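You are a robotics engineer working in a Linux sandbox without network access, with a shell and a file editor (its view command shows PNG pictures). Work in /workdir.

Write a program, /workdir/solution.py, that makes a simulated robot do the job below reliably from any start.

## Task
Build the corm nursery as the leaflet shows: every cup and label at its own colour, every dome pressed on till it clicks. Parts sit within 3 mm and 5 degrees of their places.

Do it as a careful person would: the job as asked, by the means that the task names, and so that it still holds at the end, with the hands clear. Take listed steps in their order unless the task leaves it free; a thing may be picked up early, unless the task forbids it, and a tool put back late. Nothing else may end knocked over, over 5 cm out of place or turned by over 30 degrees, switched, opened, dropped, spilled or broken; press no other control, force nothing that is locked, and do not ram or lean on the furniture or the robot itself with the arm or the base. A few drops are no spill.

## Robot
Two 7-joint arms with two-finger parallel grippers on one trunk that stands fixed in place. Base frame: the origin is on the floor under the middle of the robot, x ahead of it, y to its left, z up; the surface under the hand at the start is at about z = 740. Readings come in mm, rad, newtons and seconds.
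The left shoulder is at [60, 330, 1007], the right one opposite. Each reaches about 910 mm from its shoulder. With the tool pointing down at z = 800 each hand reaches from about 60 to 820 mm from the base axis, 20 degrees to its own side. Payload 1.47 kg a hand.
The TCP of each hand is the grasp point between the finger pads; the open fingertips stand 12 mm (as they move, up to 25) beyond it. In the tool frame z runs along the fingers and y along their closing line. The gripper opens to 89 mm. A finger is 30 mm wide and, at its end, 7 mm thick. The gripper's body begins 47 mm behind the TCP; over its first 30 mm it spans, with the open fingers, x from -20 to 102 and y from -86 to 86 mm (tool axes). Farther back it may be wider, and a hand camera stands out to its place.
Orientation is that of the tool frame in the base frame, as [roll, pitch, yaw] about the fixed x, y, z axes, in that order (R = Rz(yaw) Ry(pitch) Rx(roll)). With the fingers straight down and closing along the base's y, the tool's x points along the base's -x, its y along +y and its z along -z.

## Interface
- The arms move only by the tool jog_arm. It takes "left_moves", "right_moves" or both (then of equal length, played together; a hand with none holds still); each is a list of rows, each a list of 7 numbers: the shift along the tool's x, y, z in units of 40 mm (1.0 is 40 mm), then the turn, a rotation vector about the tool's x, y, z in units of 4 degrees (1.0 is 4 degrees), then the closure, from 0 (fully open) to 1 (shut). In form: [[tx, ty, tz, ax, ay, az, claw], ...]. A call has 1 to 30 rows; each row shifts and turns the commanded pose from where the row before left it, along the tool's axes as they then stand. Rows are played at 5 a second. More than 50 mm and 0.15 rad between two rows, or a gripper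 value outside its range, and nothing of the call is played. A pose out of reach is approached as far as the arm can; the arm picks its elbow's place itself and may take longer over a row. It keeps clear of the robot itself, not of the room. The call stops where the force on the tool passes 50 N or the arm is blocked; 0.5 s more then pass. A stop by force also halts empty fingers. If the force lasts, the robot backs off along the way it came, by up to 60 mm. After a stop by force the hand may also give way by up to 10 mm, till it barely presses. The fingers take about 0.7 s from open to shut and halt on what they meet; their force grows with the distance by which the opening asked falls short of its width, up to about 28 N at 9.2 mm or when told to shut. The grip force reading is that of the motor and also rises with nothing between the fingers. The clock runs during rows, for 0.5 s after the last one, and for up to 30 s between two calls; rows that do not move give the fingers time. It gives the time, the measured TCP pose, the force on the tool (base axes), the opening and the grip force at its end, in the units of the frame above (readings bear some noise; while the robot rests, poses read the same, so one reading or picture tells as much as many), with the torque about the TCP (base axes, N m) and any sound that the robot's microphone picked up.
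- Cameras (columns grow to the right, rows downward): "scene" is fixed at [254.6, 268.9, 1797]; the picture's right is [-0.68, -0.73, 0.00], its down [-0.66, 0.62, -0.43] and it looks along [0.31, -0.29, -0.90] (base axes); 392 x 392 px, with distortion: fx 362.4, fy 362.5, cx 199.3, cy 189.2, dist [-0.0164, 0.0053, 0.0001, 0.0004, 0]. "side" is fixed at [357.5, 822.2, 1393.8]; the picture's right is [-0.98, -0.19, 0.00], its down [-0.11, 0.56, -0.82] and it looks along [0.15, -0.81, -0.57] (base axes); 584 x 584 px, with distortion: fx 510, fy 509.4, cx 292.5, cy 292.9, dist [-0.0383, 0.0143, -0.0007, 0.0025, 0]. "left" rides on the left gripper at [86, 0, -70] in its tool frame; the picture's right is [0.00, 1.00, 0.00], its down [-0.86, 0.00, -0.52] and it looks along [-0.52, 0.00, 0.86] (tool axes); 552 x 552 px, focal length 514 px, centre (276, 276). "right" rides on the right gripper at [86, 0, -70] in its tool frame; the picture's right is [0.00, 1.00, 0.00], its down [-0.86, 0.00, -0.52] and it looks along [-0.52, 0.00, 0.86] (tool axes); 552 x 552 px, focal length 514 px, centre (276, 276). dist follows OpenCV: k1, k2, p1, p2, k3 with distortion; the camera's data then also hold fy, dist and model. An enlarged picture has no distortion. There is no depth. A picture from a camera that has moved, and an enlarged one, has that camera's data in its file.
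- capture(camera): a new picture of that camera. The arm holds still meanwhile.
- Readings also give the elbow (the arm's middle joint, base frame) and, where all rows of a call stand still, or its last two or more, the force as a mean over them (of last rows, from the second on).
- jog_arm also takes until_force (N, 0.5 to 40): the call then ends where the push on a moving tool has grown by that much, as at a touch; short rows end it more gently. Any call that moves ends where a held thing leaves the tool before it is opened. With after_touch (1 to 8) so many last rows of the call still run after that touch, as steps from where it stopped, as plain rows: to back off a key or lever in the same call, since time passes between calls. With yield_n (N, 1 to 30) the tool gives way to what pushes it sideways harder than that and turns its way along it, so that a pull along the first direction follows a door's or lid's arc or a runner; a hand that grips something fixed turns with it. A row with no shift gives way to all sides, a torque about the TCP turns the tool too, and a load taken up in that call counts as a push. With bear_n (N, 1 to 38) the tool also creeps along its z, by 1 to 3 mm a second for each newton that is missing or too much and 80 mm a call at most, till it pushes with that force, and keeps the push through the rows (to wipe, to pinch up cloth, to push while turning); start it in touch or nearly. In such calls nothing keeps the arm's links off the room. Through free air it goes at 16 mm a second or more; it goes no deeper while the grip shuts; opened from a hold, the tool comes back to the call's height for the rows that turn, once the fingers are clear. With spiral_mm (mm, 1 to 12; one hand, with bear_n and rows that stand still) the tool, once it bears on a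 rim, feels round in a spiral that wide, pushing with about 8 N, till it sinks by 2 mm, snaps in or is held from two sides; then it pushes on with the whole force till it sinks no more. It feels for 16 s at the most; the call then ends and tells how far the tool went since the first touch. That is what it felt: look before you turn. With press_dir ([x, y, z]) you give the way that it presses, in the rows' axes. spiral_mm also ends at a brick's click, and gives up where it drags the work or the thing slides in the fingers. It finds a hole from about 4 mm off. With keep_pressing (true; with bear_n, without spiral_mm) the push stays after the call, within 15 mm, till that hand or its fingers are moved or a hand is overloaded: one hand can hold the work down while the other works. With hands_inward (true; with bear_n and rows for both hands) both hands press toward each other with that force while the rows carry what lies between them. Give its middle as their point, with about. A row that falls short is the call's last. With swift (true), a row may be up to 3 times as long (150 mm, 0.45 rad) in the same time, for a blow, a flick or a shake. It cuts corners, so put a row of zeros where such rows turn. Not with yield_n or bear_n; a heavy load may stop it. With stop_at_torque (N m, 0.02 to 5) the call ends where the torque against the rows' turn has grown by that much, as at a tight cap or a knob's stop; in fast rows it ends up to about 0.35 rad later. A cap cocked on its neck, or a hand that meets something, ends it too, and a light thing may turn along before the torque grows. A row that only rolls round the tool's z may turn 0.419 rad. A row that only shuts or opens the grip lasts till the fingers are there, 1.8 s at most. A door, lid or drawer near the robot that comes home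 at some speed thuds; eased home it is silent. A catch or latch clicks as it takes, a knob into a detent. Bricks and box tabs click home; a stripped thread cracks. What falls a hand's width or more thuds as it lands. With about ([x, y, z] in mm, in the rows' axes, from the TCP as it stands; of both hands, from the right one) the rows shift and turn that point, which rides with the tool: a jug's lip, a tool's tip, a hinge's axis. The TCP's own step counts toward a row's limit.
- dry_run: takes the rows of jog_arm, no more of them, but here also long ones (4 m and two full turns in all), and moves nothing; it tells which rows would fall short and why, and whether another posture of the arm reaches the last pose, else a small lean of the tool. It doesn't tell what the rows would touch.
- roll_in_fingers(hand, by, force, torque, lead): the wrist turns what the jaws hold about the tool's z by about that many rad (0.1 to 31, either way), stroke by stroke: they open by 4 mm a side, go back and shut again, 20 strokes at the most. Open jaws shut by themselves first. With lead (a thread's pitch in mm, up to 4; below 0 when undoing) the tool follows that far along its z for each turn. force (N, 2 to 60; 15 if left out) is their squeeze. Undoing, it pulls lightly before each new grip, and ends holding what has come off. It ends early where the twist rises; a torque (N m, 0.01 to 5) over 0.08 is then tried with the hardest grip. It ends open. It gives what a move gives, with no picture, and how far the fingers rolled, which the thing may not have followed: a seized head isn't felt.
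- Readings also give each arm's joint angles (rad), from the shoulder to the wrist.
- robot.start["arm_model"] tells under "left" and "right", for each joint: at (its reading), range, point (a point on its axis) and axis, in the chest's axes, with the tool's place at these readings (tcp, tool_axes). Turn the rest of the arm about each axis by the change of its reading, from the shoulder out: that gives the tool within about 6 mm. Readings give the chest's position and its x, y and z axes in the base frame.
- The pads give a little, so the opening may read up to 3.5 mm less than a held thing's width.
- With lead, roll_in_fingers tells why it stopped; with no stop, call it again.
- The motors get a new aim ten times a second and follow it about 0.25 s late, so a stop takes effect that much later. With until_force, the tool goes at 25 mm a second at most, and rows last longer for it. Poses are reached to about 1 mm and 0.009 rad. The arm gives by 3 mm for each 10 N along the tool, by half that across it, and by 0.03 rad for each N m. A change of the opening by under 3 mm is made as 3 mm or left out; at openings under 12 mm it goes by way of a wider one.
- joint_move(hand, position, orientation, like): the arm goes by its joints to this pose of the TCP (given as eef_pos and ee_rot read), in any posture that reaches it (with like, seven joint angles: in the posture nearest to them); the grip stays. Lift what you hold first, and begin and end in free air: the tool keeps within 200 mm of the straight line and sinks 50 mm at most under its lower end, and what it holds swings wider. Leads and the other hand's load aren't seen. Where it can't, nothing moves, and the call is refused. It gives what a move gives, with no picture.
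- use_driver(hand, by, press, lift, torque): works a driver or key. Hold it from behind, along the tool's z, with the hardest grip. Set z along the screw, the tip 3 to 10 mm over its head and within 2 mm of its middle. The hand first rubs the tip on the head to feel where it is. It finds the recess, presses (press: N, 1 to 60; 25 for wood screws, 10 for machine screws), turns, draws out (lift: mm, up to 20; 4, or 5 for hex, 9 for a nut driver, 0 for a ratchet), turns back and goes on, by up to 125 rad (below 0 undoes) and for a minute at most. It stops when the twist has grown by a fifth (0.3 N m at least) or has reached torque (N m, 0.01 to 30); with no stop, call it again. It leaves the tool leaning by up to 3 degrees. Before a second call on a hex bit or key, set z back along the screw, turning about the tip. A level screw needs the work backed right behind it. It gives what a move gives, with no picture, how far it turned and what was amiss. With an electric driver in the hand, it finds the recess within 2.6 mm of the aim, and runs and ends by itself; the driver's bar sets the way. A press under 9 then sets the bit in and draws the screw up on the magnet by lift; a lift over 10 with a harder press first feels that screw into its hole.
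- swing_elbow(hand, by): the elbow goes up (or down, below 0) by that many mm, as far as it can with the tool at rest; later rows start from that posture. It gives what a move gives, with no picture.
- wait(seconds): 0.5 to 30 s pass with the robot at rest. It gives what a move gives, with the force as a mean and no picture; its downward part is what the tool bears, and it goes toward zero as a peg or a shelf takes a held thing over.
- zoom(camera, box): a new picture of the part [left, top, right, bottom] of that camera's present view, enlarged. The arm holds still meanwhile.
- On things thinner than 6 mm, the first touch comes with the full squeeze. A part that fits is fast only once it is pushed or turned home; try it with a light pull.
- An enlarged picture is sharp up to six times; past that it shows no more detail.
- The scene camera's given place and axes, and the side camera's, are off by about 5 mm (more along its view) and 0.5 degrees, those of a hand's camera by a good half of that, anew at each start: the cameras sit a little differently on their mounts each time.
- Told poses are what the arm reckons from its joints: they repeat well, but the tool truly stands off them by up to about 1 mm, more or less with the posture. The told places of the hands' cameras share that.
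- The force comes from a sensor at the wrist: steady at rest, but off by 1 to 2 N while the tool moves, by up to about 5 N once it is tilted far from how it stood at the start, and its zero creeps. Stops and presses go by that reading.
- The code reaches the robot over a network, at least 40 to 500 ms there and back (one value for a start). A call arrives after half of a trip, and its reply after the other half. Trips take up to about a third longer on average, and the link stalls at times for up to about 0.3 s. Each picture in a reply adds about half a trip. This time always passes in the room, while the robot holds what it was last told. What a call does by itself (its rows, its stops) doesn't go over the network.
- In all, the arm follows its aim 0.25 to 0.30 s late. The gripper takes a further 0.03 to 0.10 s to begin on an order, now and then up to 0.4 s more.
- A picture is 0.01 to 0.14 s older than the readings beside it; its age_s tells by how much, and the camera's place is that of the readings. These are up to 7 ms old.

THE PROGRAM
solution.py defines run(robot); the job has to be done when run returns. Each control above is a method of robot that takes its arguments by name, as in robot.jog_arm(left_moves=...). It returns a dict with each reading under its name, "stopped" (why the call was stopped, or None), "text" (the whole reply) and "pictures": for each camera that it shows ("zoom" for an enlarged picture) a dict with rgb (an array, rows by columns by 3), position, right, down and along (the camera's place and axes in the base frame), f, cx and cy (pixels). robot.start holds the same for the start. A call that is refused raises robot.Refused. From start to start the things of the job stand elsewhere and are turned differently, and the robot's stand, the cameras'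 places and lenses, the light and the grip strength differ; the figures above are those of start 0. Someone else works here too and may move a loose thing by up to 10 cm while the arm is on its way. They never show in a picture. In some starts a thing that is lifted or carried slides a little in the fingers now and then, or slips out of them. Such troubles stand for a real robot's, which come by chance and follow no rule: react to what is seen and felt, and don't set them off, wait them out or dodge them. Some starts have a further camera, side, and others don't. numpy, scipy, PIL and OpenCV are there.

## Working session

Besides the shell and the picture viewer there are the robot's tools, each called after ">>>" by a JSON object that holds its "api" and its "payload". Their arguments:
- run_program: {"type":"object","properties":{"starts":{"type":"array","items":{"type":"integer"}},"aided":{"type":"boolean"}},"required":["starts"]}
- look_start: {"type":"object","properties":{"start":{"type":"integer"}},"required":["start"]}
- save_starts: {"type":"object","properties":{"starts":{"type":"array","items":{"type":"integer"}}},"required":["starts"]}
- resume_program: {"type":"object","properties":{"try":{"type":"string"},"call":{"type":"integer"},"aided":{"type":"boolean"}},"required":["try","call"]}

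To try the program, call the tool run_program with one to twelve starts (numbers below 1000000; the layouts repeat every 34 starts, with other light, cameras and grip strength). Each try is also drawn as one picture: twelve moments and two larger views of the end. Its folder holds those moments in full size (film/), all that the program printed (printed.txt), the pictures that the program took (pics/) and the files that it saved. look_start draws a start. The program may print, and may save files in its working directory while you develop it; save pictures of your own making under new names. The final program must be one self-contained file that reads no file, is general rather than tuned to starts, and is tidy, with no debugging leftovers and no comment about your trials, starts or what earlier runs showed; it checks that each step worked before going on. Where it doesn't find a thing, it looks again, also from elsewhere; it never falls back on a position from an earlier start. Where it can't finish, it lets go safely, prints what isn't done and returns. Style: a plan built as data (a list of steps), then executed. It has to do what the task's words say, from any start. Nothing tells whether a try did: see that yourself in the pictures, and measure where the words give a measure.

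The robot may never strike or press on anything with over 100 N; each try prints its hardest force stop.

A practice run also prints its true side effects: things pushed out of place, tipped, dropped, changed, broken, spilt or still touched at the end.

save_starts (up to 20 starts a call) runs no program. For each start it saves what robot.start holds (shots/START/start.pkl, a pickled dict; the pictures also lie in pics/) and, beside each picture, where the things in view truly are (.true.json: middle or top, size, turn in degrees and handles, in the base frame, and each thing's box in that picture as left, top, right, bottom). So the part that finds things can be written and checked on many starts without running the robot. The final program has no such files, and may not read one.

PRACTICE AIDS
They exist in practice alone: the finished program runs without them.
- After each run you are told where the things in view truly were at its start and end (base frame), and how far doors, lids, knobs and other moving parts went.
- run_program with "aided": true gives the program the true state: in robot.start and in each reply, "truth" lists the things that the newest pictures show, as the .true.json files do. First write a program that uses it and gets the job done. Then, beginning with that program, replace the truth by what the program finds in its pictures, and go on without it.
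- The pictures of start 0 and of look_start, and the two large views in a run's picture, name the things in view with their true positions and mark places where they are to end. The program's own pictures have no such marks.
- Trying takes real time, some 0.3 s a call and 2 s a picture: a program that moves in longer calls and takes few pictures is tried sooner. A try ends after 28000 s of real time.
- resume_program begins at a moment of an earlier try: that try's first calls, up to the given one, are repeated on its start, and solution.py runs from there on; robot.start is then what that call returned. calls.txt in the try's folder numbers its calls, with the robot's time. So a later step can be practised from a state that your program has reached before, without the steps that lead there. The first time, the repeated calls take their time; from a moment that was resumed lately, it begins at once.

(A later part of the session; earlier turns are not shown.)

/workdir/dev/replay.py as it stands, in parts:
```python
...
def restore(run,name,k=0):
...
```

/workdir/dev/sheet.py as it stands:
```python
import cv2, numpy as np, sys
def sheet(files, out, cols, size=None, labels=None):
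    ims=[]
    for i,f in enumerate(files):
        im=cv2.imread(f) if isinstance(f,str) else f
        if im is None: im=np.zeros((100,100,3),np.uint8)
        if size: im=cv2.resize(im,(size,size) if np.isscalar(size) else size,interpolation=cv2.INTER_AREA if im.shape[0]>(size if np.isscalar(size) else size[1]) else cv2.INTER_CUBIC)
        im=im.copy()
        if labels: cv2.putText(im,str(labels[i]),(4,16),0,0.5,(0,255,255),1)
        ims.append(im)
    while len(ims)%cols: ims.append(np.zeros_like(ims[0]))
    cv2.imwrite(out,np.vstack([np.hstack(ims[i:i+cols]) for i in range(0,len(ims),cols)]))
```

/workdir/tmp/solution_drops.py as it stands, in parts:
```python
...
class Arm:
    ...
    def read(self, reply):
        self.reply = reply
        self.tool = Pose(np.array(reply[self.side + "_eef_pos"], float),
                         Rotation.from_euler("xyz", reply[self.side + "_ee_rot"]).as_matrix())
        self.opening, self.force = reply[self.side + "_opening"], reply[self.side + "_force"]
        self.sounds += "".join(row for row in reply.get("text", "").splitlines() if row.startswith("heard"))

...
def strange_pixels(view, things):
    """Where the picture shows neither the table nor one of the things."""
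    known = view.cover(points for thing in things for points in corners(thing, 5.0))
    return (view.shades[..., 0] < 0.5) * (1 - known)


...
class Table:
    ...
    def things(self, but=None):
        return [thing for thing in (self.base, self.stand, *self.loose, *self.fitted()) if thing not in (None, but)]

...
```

```bash
cd /workdir && cat src/c_shapes.py src/d_vision.py
```

```text
# ---------------------------------------------------------------- the parts' shapes
# A shape is a list of solids and marks. Its origin is the middle of the part's foot.


def circle(centre, radius, gap):
    count = max(12, int(2 * np.pi * radius / gap))
    a = np.arange(count) * 2 * np.pi / count
    return (centre + radius * np.c_[np.cos(a), np.sin(a), 0 * a]), np.c_[-np.sin(a), np.cos(a), 0 * a]


def line(start, end, gap):
    count = max(3, int(np.linalg.norm(end - start) / gap))
    share = (np.arange(count)[:, None] + 1.0) / (count + 1)
    return start + share * (end - start), np.tile(unit(end - start), (count, 1))


def box_points(low, high, gap):
    steps = [np.linspace(a, b, int(np.ceil((b - a) / gap)) + 1) for a, b in zip(low, high)]
    points = np.stack(np.meshgrid(*steps), -1).reshape(-1, 3)
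    return points[((points == low) | (points == high)).any(1)]


class Lathe:
    """A solid of revolution from (radius, height) corners; rims names those that show as circles."""

    def __init__(self, corners, rims, at=(0, 0, 0), opaque=True):
        self.corners, self.rims, self.at, self.opaque = np.array(corners, float), rims, vec(*at), opaque

    def skin(self):
        return np.vstack([circle(self.at + UP * height, radius, 6.0)[0] for radius, height in self.corners])

    def edges(self, eye, gap):
        found = [circle(self.at + UP * self.corners[i, 1], self.corners[i, 0], gap) for i in self.rims]
        eye = eye - self.at
        slopes = np.diff(self.corners, axis=0)
        for i in set(range(1, len(slopes))) - set(self.rims):
            points, tangents = circle(UP * self.corners[i, 1], self.corners[i, 0], gap)
            outward, height = (np.cross(tangents, UP) * (eye - points)).sum(1), eye[2] - self.corners[i, 1]
            below, above = (dz * outward - dr * height > 0 for dr, dz in slopes[i - 1:i + 1])
            found.append((self.at + points[below != above], tangents[below != above]))
        for (r0, z0), (r1, z1) in zip(self.corners, self.corners[1:]):
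            if z1 - z0 < 2.0:
                continue
            cosine = (r0 + (r1 - r0) / (z1 - z0) * (eye[2] - z0)) / max(np.hypot(*eye[:2]), 1e-6)
            for sign in (-1, 1) if abs(cosine) < 0.9 else ():
                a = np.arctan2(eye[1], eye[0]) + sign * np.arccos(cosine)
                out = vec(np.cos(a), np.sin(a), 0)
                found.append(line(self.at + r0 * out + z0 * UP, self.at + r1 * out + z1 * UP, gap))
        return found

    def hides(self, points, eye):
        hidden = np.zeros(len(points), bool)
        if not self.opaque:
            return hidden
        start, way = points - self.at, unit(eye - points)
        radii, heights = self.corners.T
        middle = UP * heights.mean() - start
        nearest = (middle * way).sum(1)
        size = np.hypot(radii.max(), np.abs(heights - heights.mean()).max())
        near = np.flatnonzero(np.linalg.norm(middle - nearest[:, None] * way, axis=1) < size)
        steps = np.maximum(nearest[near, None] - size, 0.6) + np.linspace(0, 2 * size, 50)
        probe = start[near, None] + steps[..., None] * way[near, None]
        radius = np.interp(probe[..., 2], heights + 1e-6 * np.arange(len(heights)), radii, left=0, right=0)
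        hidden[near] = (np.hypot(probe[..., 0], probe[..., 1]) < radius - 0.15).any(1)
        return hidden


class Block:
    """A box between two corners."""

    def __init__(self, low, high, shows=True):
        self.low, self.high, self.shows = np.minimum(vec(*low), high), np.maximum(vec(*low), high), shows

    def skin(self):
        return box_points(self.low, self.high, 14.0)

    def edges(self, eye, gap):
        found = []
        for axis in range(3) if self.shows else ():
            for first, second in ((0, 0), (0, 1), (1, 0), (1, 1)):
                start = np.where(np.roll([0, first, second], axis), self.high, self.low)
                end = start.copy()
                end[axis] = self.high[axis]
                found.append(line(start, end, gap))
        return found

    def hides(self, points, eye):
        way = eye - points + 1e-9
        a, b = (self.low + 0.05 - points) / way, (self.high - 0.05 - points) / way
        enter, leave = np.minimum(a, b).max(1), np.maximum(a, b).min(1)
        return (enter < leave) & (leave > 0) & (enter < 1)


class Marks:
    """Circles (x, y, z, radius) and rectangles (x, y, z, half length, half width, corner) on level faces."""

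    def __init__(self, circles=(), rectangles=()):
        self.circles, self.rectangles = circles, rectangles

    def skin(self):
        return np.zeros((0, 3))

    def edges(self, eye, gap):
        found = [circle(vec(x, y, z), radius, gap) for x, y, z, radius in self.circles]
        for x, y, z, a, b, corner in self.rectangles:
            for s in (-1, 1):
                found.append(line(vec(x - a + corner, y + s * b, z), vec(x + a - corner, y + s * b, z), gap))
                found.append(line(vec(x + s * a, y - b + corner, z), vec(x + s * a, y + b - corner, z), gap))
        return found

    def hides(self, points, eye):
        return np.zeros(len(points), bool)


PEGS = [(x, y) for x in (-121.0, 121.0) for y in (-54.0, 54.0)]
RINGS = {"white": [(x, -36.0) for x in (-50.0, 20.0, 90.0)], "purple": [(x, 36.0) for x in (-50.0, 20.0, 90.0)]}
SOCKETS = {"white": (-103.0, -27.5), "purple": (-103.0, 27.5)}
STAND_SLOTS = [(0.0, y, 8.0) for y in (-30.0, 30.0)]
HANDLE = -15.0
BASE_FLOOR, LEG_SHOULDER, DECK_PLATE, CUP_FLANGE, CUP_STEP = 6.0, 31.0, 4.0, 28.0, 41.0

SHAPES = {
    "base": [Marks(rectangles=[(0, 0, 15.5, 142.2, 75.2, 13), (0, 0, 15.5, 139, 72, 11), (0, 0, 1, 141.6, 74.6, 13)]),
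             Block((-141.5, -74.5, 0), (141.5, 74.5, 5.9), shows=False),
             *[Lathe([(4, 6), (4, 18.3), (2.3, 20)], (0, 1, 2), (x, y, 0)) for x, y in PEGS]],
    "leg": [Lathe([(8, 0), (8, 31), (3.8, 31), (3.8, 37.5), (1.9, 40)], (0, 1, 2, 3, 4))],
    "deck": [Marks([(x, y, 4, r) for row in RINGS.values() for x, y in row for r in (22.2, 28.5)]
                   + [(x, y, 4, 4.4) for x, y in PEGS],
                   [(0, 0, 4, 132, 66, 0)] + [(x, y, 24, a, b, 0) for x, y in SOCKETS.values()
                                              for a, b in ((9.5, 5), (7.8, 3.3))]),
             Block((-132, -66, 0), (132, 66, 4), shows=False),
             Block((HANDLE - 10, -5, 4), (HANDLE + 10, 5, 28), shows=False),
             *[Block((x - 9.5, y - 5, 4), (x + 9.5, y + 5, 24), shows=False) for x, y in SOCKETS.values()]],
    "cup": [Lathe([(17, 0), (20.3, 27), (25, 27), (25, 41), (22, 41), (22, 47.5), (20.7, 49), (19.5, 49)],
                  (0, 2, 3, 5, 7))],
    "dome": [Lathe([(7.9, 43), (7.9, 53.5), (7, 55)], (0, 2)),
             Lathe([(25, 0), (25, 27), (24.2, 32.7), (21.8, 37.6), (18.2, 40.9), (14, 42)], (0,), opaque=False)],
    "label": [Block((-6, -1.5, 0), (6, 1.5, 50)), Block((-22, -1.5, 50), (22, 1.5, 78))],
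    "stand": [Marks(rectangles=[(0, 0, 7.5, 18, 50, 3)]),
              *[Block((-9.5, y - 5, 8), (9.5, y + 5, 28), shows=False) for _, y, _ in STAND_SLOTS]],
}
SHAPES["peg"] = [Lathe([(4, 0), (4, 12.3), (2.3, 14)], (0, 1, 2))]
SHAPES["frame"] = SHAPES["base"][:2] + [Lathe(SHAPES["leg"][0].corners, (0, 1, 2, 3, 4), (x, y, BASE_FLOOR))
                                        for x, y in PEGS]

# Room that each part takes: (x, y, half length, half width, rounding, height).
ROOM = {
    "base": [(0, 0, 142, 75, 0, 6), *[(0, y, 140, 0, 2, 16) for y in (-73, 73)],
             *[(x, 0, 0, 73, 2, 16) for x in (-140, 140)], *[(x, y, 0, 0, 4, 20) for x, y in PEGS]],
    "leg": [(0, 0, 0, 0, 8, 40)],
    "deck": [(0, 0, 132, 66, 0, 4), (HANDLE, 0, 10, 5, 0, 28), *[(x, y, 9.5, 5, 0, 24) for x, y in SOCKETS.values()]],
    "cup": [(0, 0, 0, 0, 25, 49), (0, 0, 0, 0, 18, 72)],
    "dome": [(0, 0, 0, 0, 25, 42), (0, 0, 0, 0, 8, 56)],
    "label": [(0, 0, 22, 2, 0, 78)],
    "stand": [(0, 0, 18, 50, 0, 8), *[(0, y, 9.5, 5, 0, 30) for y in (-30, 30)]],
}


@dataclass(eq=False)
class Thing(Pose):
    kind: str = None
    colour: str = None
    match: float = 0.0
    stray: bool = False

    @property
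    def shape(self):
        return SHAPES[self.kind]

    @property
    def sort(self):
        return self.kind, self.colour

    @property
    def skin(self):
        """Points all over the thing."""
        return self.point(np.vstack([solid.skin() for solid in self.shape]))

    @property
    def lowest(self):
        return self.skin[:, 2].min()


@dataclass(eq=False)
class Fingers(Thing):
    opening: float = FULL_OPENING

    @property
    def shape(self):
        inner, tip = self.opening / 2 - 1.0, tip_depth(self.opening)
        return [Block((-17, s * inner, tip - 55), (17, s * (inner + 20), tip + 3), shows=False) for s in (-1, 1)]


# ---------------------------------------------------------------- pictures and model fitting

FEWEST_POINTS = 14


def sample(image, pixels, border=cv2.BORDER_REPLICATE):
    """Reads an image at a table of (column, row) places."""
    grid = (pixels - 0.5).astype(np.float32)
    return cv2.remap(image, grid[..., 0], grid[..., 1], cv2.INTER_LINEAR, borderMode=border)


def mount_pose(error):
    """The camera in the tool's frame, given its mount's three shifts and three turns."""
    return CAMERA.carry(Pose(error[:3], Rotation.from_rotvec(np.radians(error[3:])).as_matrix()))


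class View:
    """A hand camera's picture, with the pose that the hand had."""

    def __init__(self, picture, hand, mount_error):
        self.hand, self.f, self.centre = hand, picture["f"], vec(picture["cx"], picture["cy"])
        self.size = vec(*picture["rgb"].shape[1::-1])
        self.light = np.log(picture["rgb"].astype(np.float32) + 16.0)
        self.grey = self.light.mean(2)
        self.slopes, self.shades, self.greenness, self.bright = {}, None, None, None
        self.set_mount(mount_error)
        self.free = 1 - self.cover(hand.point(finger.skin()) for finger in hand.shape)

    def set_mount(self, error):
        camera = self.hand.carry(mount_pose(error))
        self.eye, self.axes = camera.place, camera.axes

    def project(self, points):
        seen = (points - self.eye) @ self.axes
        return self.centre + self.f * seen[..., :2] / np.maximum(seen[..., 2:], 1.0)

    def cover(self, clouds):
        """A mask of the pixels within the hull of any of the clouds of points."""
        mask = np.zeros(self.grey.shape, np.float32)
        for points in clouds:
            pixels = np.clip(self.project(points), -3000, 3000).astype(np.int32)
            cv2.fillConvexPoly(mask, cv2.convexHull(pixels), 1.0)
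        return mask

    def pixels_per_mm(self, point):
        return self.f / max((point - self.eye) @ self.axes[:, 2], 30.0)

    def shows(self, points, others=(), border=3.0):
        """Which of the points are in the picture and hidden by neither the fingers nor the others."""
        pixels = self.project(points)
        seen = ((pixels > border) & (pixels < self.size - border)).all(1)
        for thing in (self.hand, *others):
            local, eye = thing.local(points), thing.local(self.eye)
            for solid in thing.shape:
                seen[seen] = ~solid.hides(local[seen], eye)
        return seen

    def mean_at(self, image, points, others=()):
        """The image's mean over those of the points that are in view."""
        seen = self.shows(points, others)
        return sample(image, self.project(points[seen])[None])[0].mean(0) if seen.any() else 0 * image[0, 0]

    def edge_strength(self, pixels, normals, blur):
        """How strong an edge runs across the normals, in units of the picture's usual slope."""
        if blur not in self.slopes:
            soft = cv2.GaussianBlur(self.light, (0, 0), blur)
            du, dv = cv2.Scharr(soft, cv2.CV_32F, 1, 0) / 32, cv2.Scharr(soft, cv2.CV_32F, 0, 1) / 32
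            tensor = np.dstack([(du * du).sum(2), (du * dv).sum(2), (dv * dv).sum(2)])
            self.slopes[blur] = tensor / max(np.median(tensor[..., 0] + tensor[..., 2]), 2e-5 / blur ** 2)
        uu, uv, vv = np.moveaxis(sample(self.slopes[blur], pixels, cv2.BORDER_CONSTANT), -1, 0)
        u, v = normals[..., 0], normals[..., 1]
        across = u * u * uu + 2 * u * v * uv + v * v * vv
        return np.sqrt(np.maximum(across - 3 * (uu + vv - across), 0))

    def nearest_edges(self, points, normals, reach):
        """For each point, the place and the strength of the best edge within reach along its normal."""
        offsets = np.arange(-reach - 0.25, reach + 0.3, 0.25)
        pixels = self.project(points)
        strength = self.edge_strength(pixels[:, None] + offsets[:, None] * normals[:, None], normals[:, None], 1.2)
        peaks = strength[:, 1:-1] * (strength[:, 1:-1] >= strength[:, :-2]) * (strength[:, 1:-1] > strength[:, 2:])
        best = np.argmax(peaks / (peaks + 4.0) * np.exp(-(offsets[1:-1] / reach) ** 2), 1)
        return pixels + offsets[1 + best, None] * normals, peaks[np.arange(len(best)), best]

    def outline(self, thing, others=(), gap=4.0, most=2000):
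        """Points on the thing's visible edges, in its own frame, and the edges' normals in the picture."""
        eye = thing.local(self.eye)
        edges = [e for solid in thing.shape for e in solid.edges(eye, gap / self.pixels_per_mm(thing.place))]
        local, tangents = (np.vstack(part) for part in zip(*edges))
        seen = np.flatnonzero(self.shows(thing.point(local), (thing, *others)))
        seen = seen[np.linspace(0, len(seen) - 1, min(len(seen), most)).astype(int)]
        local, tangents = local[seen], tangents[seen]
        along = self.project(thing.point(local + 0.1 * tangents)) - self.project(thing.point(local))
        return local, unit(along + 1e-9)[:, ::-1] * (1, -1)


def shifted(thing, change, frame, pivot):
    """The thing moved by three shifts and three turns (about pivot), given in frame."""
    swing = Rotation.from_rotvec(frame @ np.radians(change[3:])).as_matrix()
    return replace(thing, place=pivot + swing @ (thing.place - pivot) + frame @ change[:3], axes=swing @ thing.axes)


def sweep(views, thing, spans, others=(), frame=np.eye(3), pivot=None, step=1.5):
    """Tries the thing on a grid of poses, as wide as the six spans, and gives the best of them."""
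    pivot = thing.place if pivot is None else pivot
    outlines = [(view, *view.outline(thing, others, gap=max(6.0, 1.5 * step), most=260 // len(views))) for view in views]
    count = sum(len(local) for _, local, _ in outlines)
    if count < FEWEST_POINTS:
        return replace(thing, match=0.0)
    lever = np.mean(np.linalg.norm(thing.point(np.vstack([local for _, local, _ in outlines])) - pivot, axis=1))
    travel = np.array(spans, float) * views[0].pixels_per_mm(pivot) * np.repeat([1.0, np.radians(lever)], 3)
    while np.prod(2 * np.ceil(travel / step) + 1) > 9000:
        step *= 1.15
    axes = [np.linspace(-span, span, int(2 * np.ceil(t / step) + 1)) for span, t in zip(spans, travel)]
    changes = np.stack(np.meshgrid(*axes, indexing="ij"), -1).reshape(-1, 6)
    swings = Rotation.from_rotvec(np.radians(changes[:, 3:]) @ frame.T).as_matrix().transpose(0, 2, 1)
    score = np.zeros(len(changes))
    for view, local, normals in (outline for outline in outlines if len(outline[1])):
        points = pivot + (thing.point(local) - pivot) @ swings + (changes[:, :3] @ frame.T)[:, None]
        strength = view.edge_strength(view.project(points), normals, max(1.0, round(step * 1.2) / 2))
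        score += (strength / (strength + 4.0)).sum(1) / count
    return replace(shifted(thing, changes[np.argmax(score)], frame, pivot), match=float(score.max()))


def settle(views, thing, play, others=(), frame=np.eye(3), pivot=None):
    """Draws the thing's edges onto those in the pictures, within the play of its six freedoms.

    The result's match is the share of its visible edges that the pictures bear out.
    """
    pivot = thing.place if pivot is None else pivot
    stiffness = 4.0 / np.maximum(np.array(play, float), 1e-4) ** 2
    change, now = np.zeros(6), thing
    for reach in (6.0, 4.0, 3.0, 2.0, 2.0):
        outlines = [(view, *view.outline(now, others)) for view in views]
        if sum(len(local) for _, local, _ in outlines) < FEWEST_POINTS:
            return replace(thing, match=0.0)
        edges = [(view, local, normals, *view.nearest_edges(now.point(local), normals, reach))
                 for view, local, normals in outlines if len(local)]
        for _ in range(4):
            normal, pull, borne = np.diag(stiffness), -stiffness * change, []
            for view, local, normals, aims, found in edges:
                points = now.point(local)
                pixels = view.project(points)
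                miss = ((aims - pixels) * normals).sum(1)
                slope = np.stack([((view.project(points + 0.01 * a) - pixels) * normals).sum(1) / 0.01 for a in frame.T], 1)
                jacobian = np.c_[slope, np.radians(np.cross((points - pivot) @ frame - change[:3], slope))]
                weight = found ** 2 / (found ** 2 + 9.0) / (1 + (3 * miss / reach) ** 2) ** 2
                normal, pull = normal + jacobian.T @ (jacobian * weight[:, None]), pull + jacobian.T @ (weight * miss)
                borne.extend((found > 2.0) & (np.abs(miss) < 1.5))
            change = change + np.linalg.solve(normal, pull)
            now = shifted(thing, change, frame, pivot)
    return replace(now, match=float(np.mean(borne)))


def locate(views, thing, reach, swing=0.0, others=()):
    """Finds a thing that has at most been pushed by reach and turned by swing from where it is thought to be."""
    rough = sweep(views, thing, (reach, reach, 0, 0, 0, swing), others)
    return settle(views, rough, (3, 3, 0, 0, 0, min(swing, 3)), others)


def measure_mount(views, deck):
    """The error of a camera's mount, from the deck as it shows in pictures from several sides."""
    seen = []
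    for view in views:
        fit = sweep([view], deck, (9, 9, 0, 0, 0, 3))
        for _ in range(2):
            fit = settle([view], fit, (8, 8, 8, 1.5, 1.5, 2))
        if fit.match > 0.5:
            seen.append((view.hand, Pose(view.eye, view.axes).relate(fit)))
    if len(seen) < 3:
        raise Trouble("the deck doesn't show well enough to measure the camera's mount")

    def misses(values):
        truly = Pose(vec(*values[6:8], deck.place[2]), turn(UP, values[8]))
        terms = [values[:3] / (2, 2, 4), values[3:6] / 0.4]
        for hand, fit in seen:
            miss = truly.relate(hand.carry(mount_pose(values[:6])).carry(fit))
            terms += [miss.place / 0.5, np.degrees(Rotation.from_matrix(miss.axes).as_rotvec()) / (0.15, 0.1, 0.08)]
        return np.concatenate(terms)

    return least_squares(misses, np.r_[np.zeros(6), deck.place[:2], deck.yaw], loss="soft_l1", f_scale=2.0).x[:6]
```

```bash
cd /workdir && cat dev/ed.py dev/debug.py dev/drops.py dev/build.sh dev/after.sh dev/replay.py dev/t24.py dev/show.py; ls runs | tail -30
```

```text
def sub(path, old, new):
    s=open(path).read(); assert s.count(old)==1, (path, s.count(old), old[:60]); open(path,'w').write(s.replace(old,new))
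def between(path, a, b, new):
    s=open(path).read(); i=s.index(a); j=s.index(b,i) if b else len(s); open(path,'w').write(s[:i]+new+s[j:])
A,B,C,D,E,F,G=[f'/workdir/src/{n}.py' for n in 'a_head b_arm c_shapes d_vision e_find f_room g_job'.split()]


# ================================================================ development aids
import pickle, time, traceback
np.set_printoptions(precision=2, suppress=True, linewidth=200)
LOG, FITS = [], []
_file = open('dbg.txt', 'w')
def dbg(*a):
    print(*a, file=_file, flush=True)
def P(p): return f'({p.place[0]:.1f} {p.place[1]:.1f} {p.place[2]:.1f} yaw {p.yaw:.1f} lean {p.lean if isinstance(p,Thing) else 180-p.lean:.1f})'
def Q(arm): return '['+' '.join(f'{q:.1f}' for q in arm.reply[arm.side+'_joint angles'])+']'
def look(self):
    r = self.robot.capture(camera=self.side); picture = r['pictures'][self.side]
    v = View(picture, Fingers(self.tool.place, self.tool.axes, opening=self.opening), self.mount_error); v.n = len(LOG)
    h = self.held
    LOG.append(dict(side=self.side, picture=picture, tool=(self.tool.place, self.tool.axes), opening=self.opening, err=self.mount_error,
                    truth=r.get('truth'), held=h and (h.place, h.axes, h.kind, h.colour), stage=STAGE[-1]))
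    if STAGE[-1] != 'scan' or v.n % 4 == 0 or self.wound_up: dbg(f'  look {v.n} {self.side} {P(self.tool)} q{Q(self)}')
    return v
Arm.look = look
STAGE = ['']
_jog = Arm.jog
def jog(self, poses, **o):
    s = _jog(self, poses, **o); r = self.reply
    extra = [l for l in r['text'].split('\n') if l and not l.startswith(('left_', 'right_', 'chest', 't:', 'left joints allow', 'right joints allow', 'truth'))]
    extra = ['touch' if 'changed by as much' in e else e[:220] for e in extra]
    if o or extra or len(poses) == 3 and poses[0] is poses[2] or np.linalg.norm(self.tool.place-self.aim.place) > 4:
        dbg(f"    t{r['t']:.0f} {len(poses)}r {' '.join(f'{k[:4]}{v}' for k,v in o.items() if k!='press_dir')} {P(self.tool)} off {(self.tool.place-poses[-1].place).round(1)} F {r[self.side+'_force']} op {self.opening} {extra or ''}{Q(self) if extra and extra!=['touch'] else ''}")
    return s
Arm.jog = jog
_settle = settle
QUIET = [False]
def note(views, thing, f, others, frame=np.eye(3)):
    sw = np.degrees(Rotation.from_matrix(f.axes @ thing.axes.T).as_rotvec()) @ frame
    dbg(f'    fit v{views[0].n}{"+" if len(views)>1 else ""} {thing.kind} {P(f)} d {((f.place-thing.place)@frame).round(1)} r {sw.round(1)} m {f.match:.2f}')
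    for view in views: FITS.append((view.n, f.kind, f.place, f.axes, [(o.kind, o.place, o.axes) for o in others], thing.place, thing.axes))
def settle(views, thing, play, others=(), frame=np.eye(3), pivot=None):
    f = _settle(views, thing, play, others, frame, pivot)
    if not QUIET[0]: note(views, thing, f, others, frame)
    return f
_find_pose = find_pose
def find_pose(views, rough, others):
    was = QUIET[0]; QUIET[0] = True; t0 = time.process_time()
    f = _find_pose(views, rough, others); QUIET[0] = was
    dbg(f'   pose from {rough.place.round()} {time.process_time()-t0:.0f}s'); note(views, rough, f, others)
    return f
STATES = []
def _wrap(name, quiet=False, after=None, say=True):
    old = getattr(Builder, name)
    def new(self, *a, **k):
        was = QUIET[0]; QUIET[0] = quiet; STAGE.append(name)
        if say: dbg(f'{name} {[x.name if isinstance(x, Step) else x for x in a if isinstance(x, (Step, str))] or ""}')
        if name in ('search', 'choose_way'):
            T = lambda t: (t.place, t.axes, t.kind, t.colour, t.match, t.stray)
            STATES.append((name, len(LOG), [x for x in a if not isinstance(x, Step)], [self.plan.index(s) for s in self.done], T(self.base), T(self.stand), [T(t) for t in self.loose], [v.n for v in self.views]))
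        try: r = old(self, *a, **k)
        except Trouble as e:
            if not getattr(e, 'told', 0): dbg(f'!! {name}: {e}'); e.told = 1
            raise
        finally: QUIET[0] = was; STAGE.pop()
        if after: after(self, r)
        return r
    setattr(Builder, name, new)
_wrap('scan', True)
_wrap('measure_mounts', True, lambda b, r: dbg([a.mount_error for a in b.arms]))
_wrap('take_stock', True, lambda b, r: dbg('; '.join(f'{t.kind}{(t.colour or "")[:1]} {t.place[0]:.0f},{t.place[1]:.0f} {t.match:.2f}' for t in (b.base, b.stand, *b.loose))))
_wrap('choose_way', False, lambda b, w: dbg(f'  {w.arm.side} cost {w.cost:.1f} {P(w.part)} pick {P(w.part.carry(w.pick))} {"direct" if w.put else f"DETOUR rel {180-w.pick.lean:.0f} low {w.hold.low} gap {w.hold.gap} aside {w.hold.aside}"}' if w else '  NO WAY'))
_wrap('hints', False, lambda b, r: dbg('   hints', [(*h.place.round().astype(int).tolist(), round(h.match, 2)) for h in r[:3]]), False)
_wrap('holds', False, lambda b, r: r or dbg('    DOES NOT HOLD'), False)
for _n in ('pick', 'put', 'set_down', 'inspect', 'search', 'empty_hands', 'drag'): _wrap(_n)
_posture = Arm.take_posture
def take_posture(self, pose):
    q, w = Q(self), self.wound_up; ok = _posture(self, pose)
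    if w or not ok or self.wound_up or self.reply['stopped']: dbg(f'posture {self.side} {q} -> {Q(self)} {ok} {self.reply["stopped"]}')
    return ok
Arm.take_posture = take_posture
_run = run
def run(robot):
    try: _run(robot)
    except Exception:
        dbg(traceback.format_exc()); print(traceback.format_exc()[-250:])
    for e in LOG:
        e['picture'] = dict(e['picture']); e['picture']['rgb'] = cv2.imencode('.png', e['picture']['rgb'])[1]
    pickle.dump((LOG, FITS), open('log.pkl', 'wb')); pickle.dump(STATES, open('states.pkl', 'wb'))


# ---- test harness: lets parts fall part of the way to their seats
DROP_CHANCE = {"leg": 0.1, "deck": 0.5, "cup": 0.15, "dome": 0.25, "label": 0.6}
_put, _dropped = Builder.put, set()
def put(self, arm, pose, measure_seat):
    if not hasattr(self, 'rng'): self.rng = np.random.default_rng(int(abs(self.base.place.sum()) * 1e4))
    key = len(self.done)
    if key not in _dropped and 'set_down' not in STAGE:
        _dropped.add(key)
        if self.rng.random() < DROP_CHANCE[arm.held.kind]:
            share, move = self.rng.uniform(0.0, 1.0), arm.move
            def cut(*goals):
                poses = [arm.aim]
                for goal in goals:
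                    poses += poses[-1:] * 2 + arm.path(poses[-1], goal)
                first = 3 + len(arm.path(arm.aim, goals[0]))
                n = min(int(first - 1 + share * (len(poses) - first + 1)), 29)
                rows = []
                for i, (before, p) in enumerate(zip(poses[:n + 1], poses[1:n + 2])):
                    st = before.relate(p)
                    rows.append([*(st.place / 40.0).tolist(), *(np.degrees(Rotation.from_matrix(st.axes).as_rotvec()) / 4.0).tolist(),
                                 arm.claw if i < n - 1 else float(1 - (arm.hold.width + 14) / 89)])
                arm.read(arm.robot.jog_arm(**{arm.side + "_moves": rows[:30]})); arm.aim = arm.tool
                dbg(f'DROP {arm.held.kind} at {P(arm.load)}')
                arm.set_opening(0); arm.move = move; arm.held = None
                raise Trouble('test drop')
            arm.move = cut
    return _put(self, arm, pose, measure_seat)
Builder.put = put
#!/bin/sh
cd /workdir; cat src/[a-z]_*.py "$@" > solution.py; python3 -c "import ast;ast.parse(open('solution.py').read())"
#!/bin/sh
# run pattern nth lines
f=$(ls -d /workdir/runs/$1*|tail -1)/dbg.txt; n=$(grep -n "$2" $f | sed -n "$3p" | cut -d: -f1)
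tail -n +$n $f | grep -v "^    t[0-9]* 3r.*1[01][0-9][0-9]\.[0-9] yaw\|^  look.*\(1[01][0-9]\|9[89]\)[0-9]\.[0-9] yaw\|^empty_hands\|^scan\|^take_stock" | grep -v "${5:-fit v[0-9]*+ \(cup\|deck\)}" | sed 's/ off \[[^]]*\]//; s/ q\[.*//' | cut -c1-170 | head -$4
exec(open('/workdir/dev/show.py').read().split("if __name__")[0])
class R: start=pickle.load(open('/workdir/shots/0/start.pkl','rb'))
def restore(run,name,k=0):
    LOG,FITS=loadrun(run); d=glob.glob(f'/workdir/runs/{run}*')[-1]
    st=[s for s in pickle.load(open(d+'/states.pkl','rb')) if s[0]==name]
    if k is None: return [(s[1],s[2]) for s in st]
    _,n,args,done,base,stand,loose,vn=st[k][:8]
    b=Builder(R,build_plan()); b.done=[b.plan[i] for i in done]
    T=lambda t:Thing(*t)
    b.base,b.stand,b.loose=T(base),T(stand),[T(t) for t in loose]
    b.tints={a:wood_tint([logview(LOG[i]) for i in vn if LOG[i]['side']==a.side]) for a in b.arms}
    def V(i):
        v=logview(LOG[i]); sort_colours(v,b.tints[b.arms[LOG[i]['side']=='right']]); v.n=i; return v
    b.views=[V(i) for i in vn]; b.V=V; b.n=n; b.args=args; b.LOG=LOG
    b.backdrops=[find_backdrop(V(i),b.things()) for i in range(8)]
    b.clutter=Relief.of_clutter(find_clutter(b.views,b.things()))
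    return b
def P(p): return f'({p.place[0]:.1f} {p.place[1]:.1f} {p.place[2]:.1f} yaw {p.yaw:.1f} lean {p.lean if isinstance(p,Thing) else 180-p.lean:.1f})'
exec(open('/workdir/dev/replay.py').read())
ims=[]
for run in ('021_start54','021_start52'):
    b=restore(run,'choose_way',0)
    tot=0;cnt=0
    for v in b.views:
        f,s=flatten(v,v.picture['rgb'][...,::-1].astype(np.float32),TABLE); tot=tot+f*s[...,None]; cnt=cnt+s
    im=(tot/np.maximum(cnt,1)[...,None]).astype(np.uint8)
    h=cv2.applyColorMap(np.clip(b.clutter.maps[0]-TABLE,0,255).astype(np.uint8),cv2.COLORMAP_TURBO)
    ims+= [im[::-1,::-1].copy(),h[::-1,::-1].copy()]
cv2.imwrite('/workdir/tmp/a.png',np.vstack([np.hstack(ims[:2]),np.hstack(ims[2:])]))
exec(open('/workdir/dev/offline.py').read())
def loadrun(run):
    d=glob.glob(f'/workdir/runs/{run}*')[-1]; LOG,FITS=pickle.load(open(d+"/log.pkl","rb"))[:2]
    for e in LOG: e['picture']['rgb']=cv2.imdecode(e['picture']['rgb'],1)
    return LOG,FITS
def overlay(LOG,FITS,n,s=1,plain=False):
    v=logview(LOG[n]); im=cv2.resize(v.picture['rgb'][...,::-1],None,fx=s,fy=s,interpolation=cv2.INTER_CUBIC).copy()
    if im.mean()<90: im=np.clip(255*(im/255.)**0.75,0,255).astype(np.uint8)
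    for k,kind,p,a,oth,p0,a0 in FITS:
        if k==n and not plain:
            try: draw(im,v,Thing(p,a,kind),[Thing(op,oa,ok) for ok,op,oa in oth],s=s)
            except Exception as e: print(e)
    cv2.putText(im,f'{n} {LOG[n]["stage"]}',(4,22),0,0.8,(0,255,255),2)
    return im
if __name__=='__main__' and len(sys.argv)>2:
    LOG,FITS=loadrun(sys.argv[1]); ns=[int(x) for x in sys.argv[2].split(',')]
    cols=int(sys.argv[3]) if len(sys.argv)>3 else 3
    size=int(sys.argv[4]) if len(sys.argv)>4 else 552
    sheet([cv2.resize(overlay(LOG,FITS,n,plain=size<500),(size,size),interpolation=cv2.INTER_AREA) for n in ns],'/workdir/tmp/a.png',cols)
015_start41
015_start42
015_start8
016_start43
016_start44
016_start45
016_start46
016_start47
016_start48
017_start43
017_start44
017_start45
018_start44
018_start45
018_start49
019_start44
019_start45
019_start49
019_start51
020_start52
020_start53
020_start54
020_start55
021_start52
021_start53
021_start54
021_start55
022_start55
023_start55
024_start55
```

```bash
cd /workdir && cat dev/offline.py | head -50; cat > dev/t25.py <<'E'
exec(open('/workdir/dev/replay.py').read())
ims=[]
for run in ('021_start54','021_start52'):
    b=restore(run,'choose_way',0)
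    for v in b.views[::2][:4] if run.endswith('52') else b.views[1::2]:
        rgb=v.picture['rgb'][...,::-1]
        m=np.dstack([strange_pixels(v,b.things())*255,(v.shades[...,0]>0.5)*(v.bright<-0.45)*255,(v.shades[...,0]>0.5)*(v.bright<-0.7)*255]).astype(np.uint8)
        ims.append(np.vstack([cv2.resize(rgb,(400,400)),cv2.resize(m,(400,400))]))
cv2.imwrite('/workdir/tmp/a.png',np.vstack([np.hstack(ims[:4]),np.hstack(ims[4:])]))
E
python3 dev/t25.py
```

```text
import sys,glob,json,re,pickle,time
sys.path.insert(0,'/workdir/dev')
src=''.join(open(f).read() for f in sorted(glob.glob('/workdir/src/[a-z]_*.py')))
exec(compile(src,'sol','exec'))
from sheet import sheet
np.set_printoptions(precision=2,suppress=True,linewidth=200)
def load(png):
    p={k:(np.array(v) if isinstance(v,list) else v) for k,v in json.load(open(png[:-4]+'.json')).items()}
    p['rgb']=cv2.imread(png)[...,::-1].copy(); return p
def mkview(p,err=np.zeros(6),opening=89.):
    t=Pose(vec(*p['position']),np.array([p['right'],p['down'],p['along']]).T).carry(CAMERA.inverse())
    v=View(p,Fingers(t.place,t.axes,opening=opening),err); v.picture=p; return v
def draw(im,view,thing,others=(),col=(0,255,255),s=1,text=None):
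    l,n=view.outline(thing,others)
    for u,v in view.project(thing.point(l))*s:
        im[int(v),int(u)]=col
        if s>1: im[int(v)-1:int(v)+1,int(u)-1:int(u)+1]=col
    if text is not None:
        u,v=view.project(thing.place)*s; cv2.putText(im,text,(int(u)+10,int(v)-10),0,0.4,col,1)
def logview(e,err=None):
    v=View(e['picture'],Fingers(*e['tool'],opening=e['opening']),e.get('err',np.zeros(6)) if err is None else err); v.picture=e['picture']; return v
```

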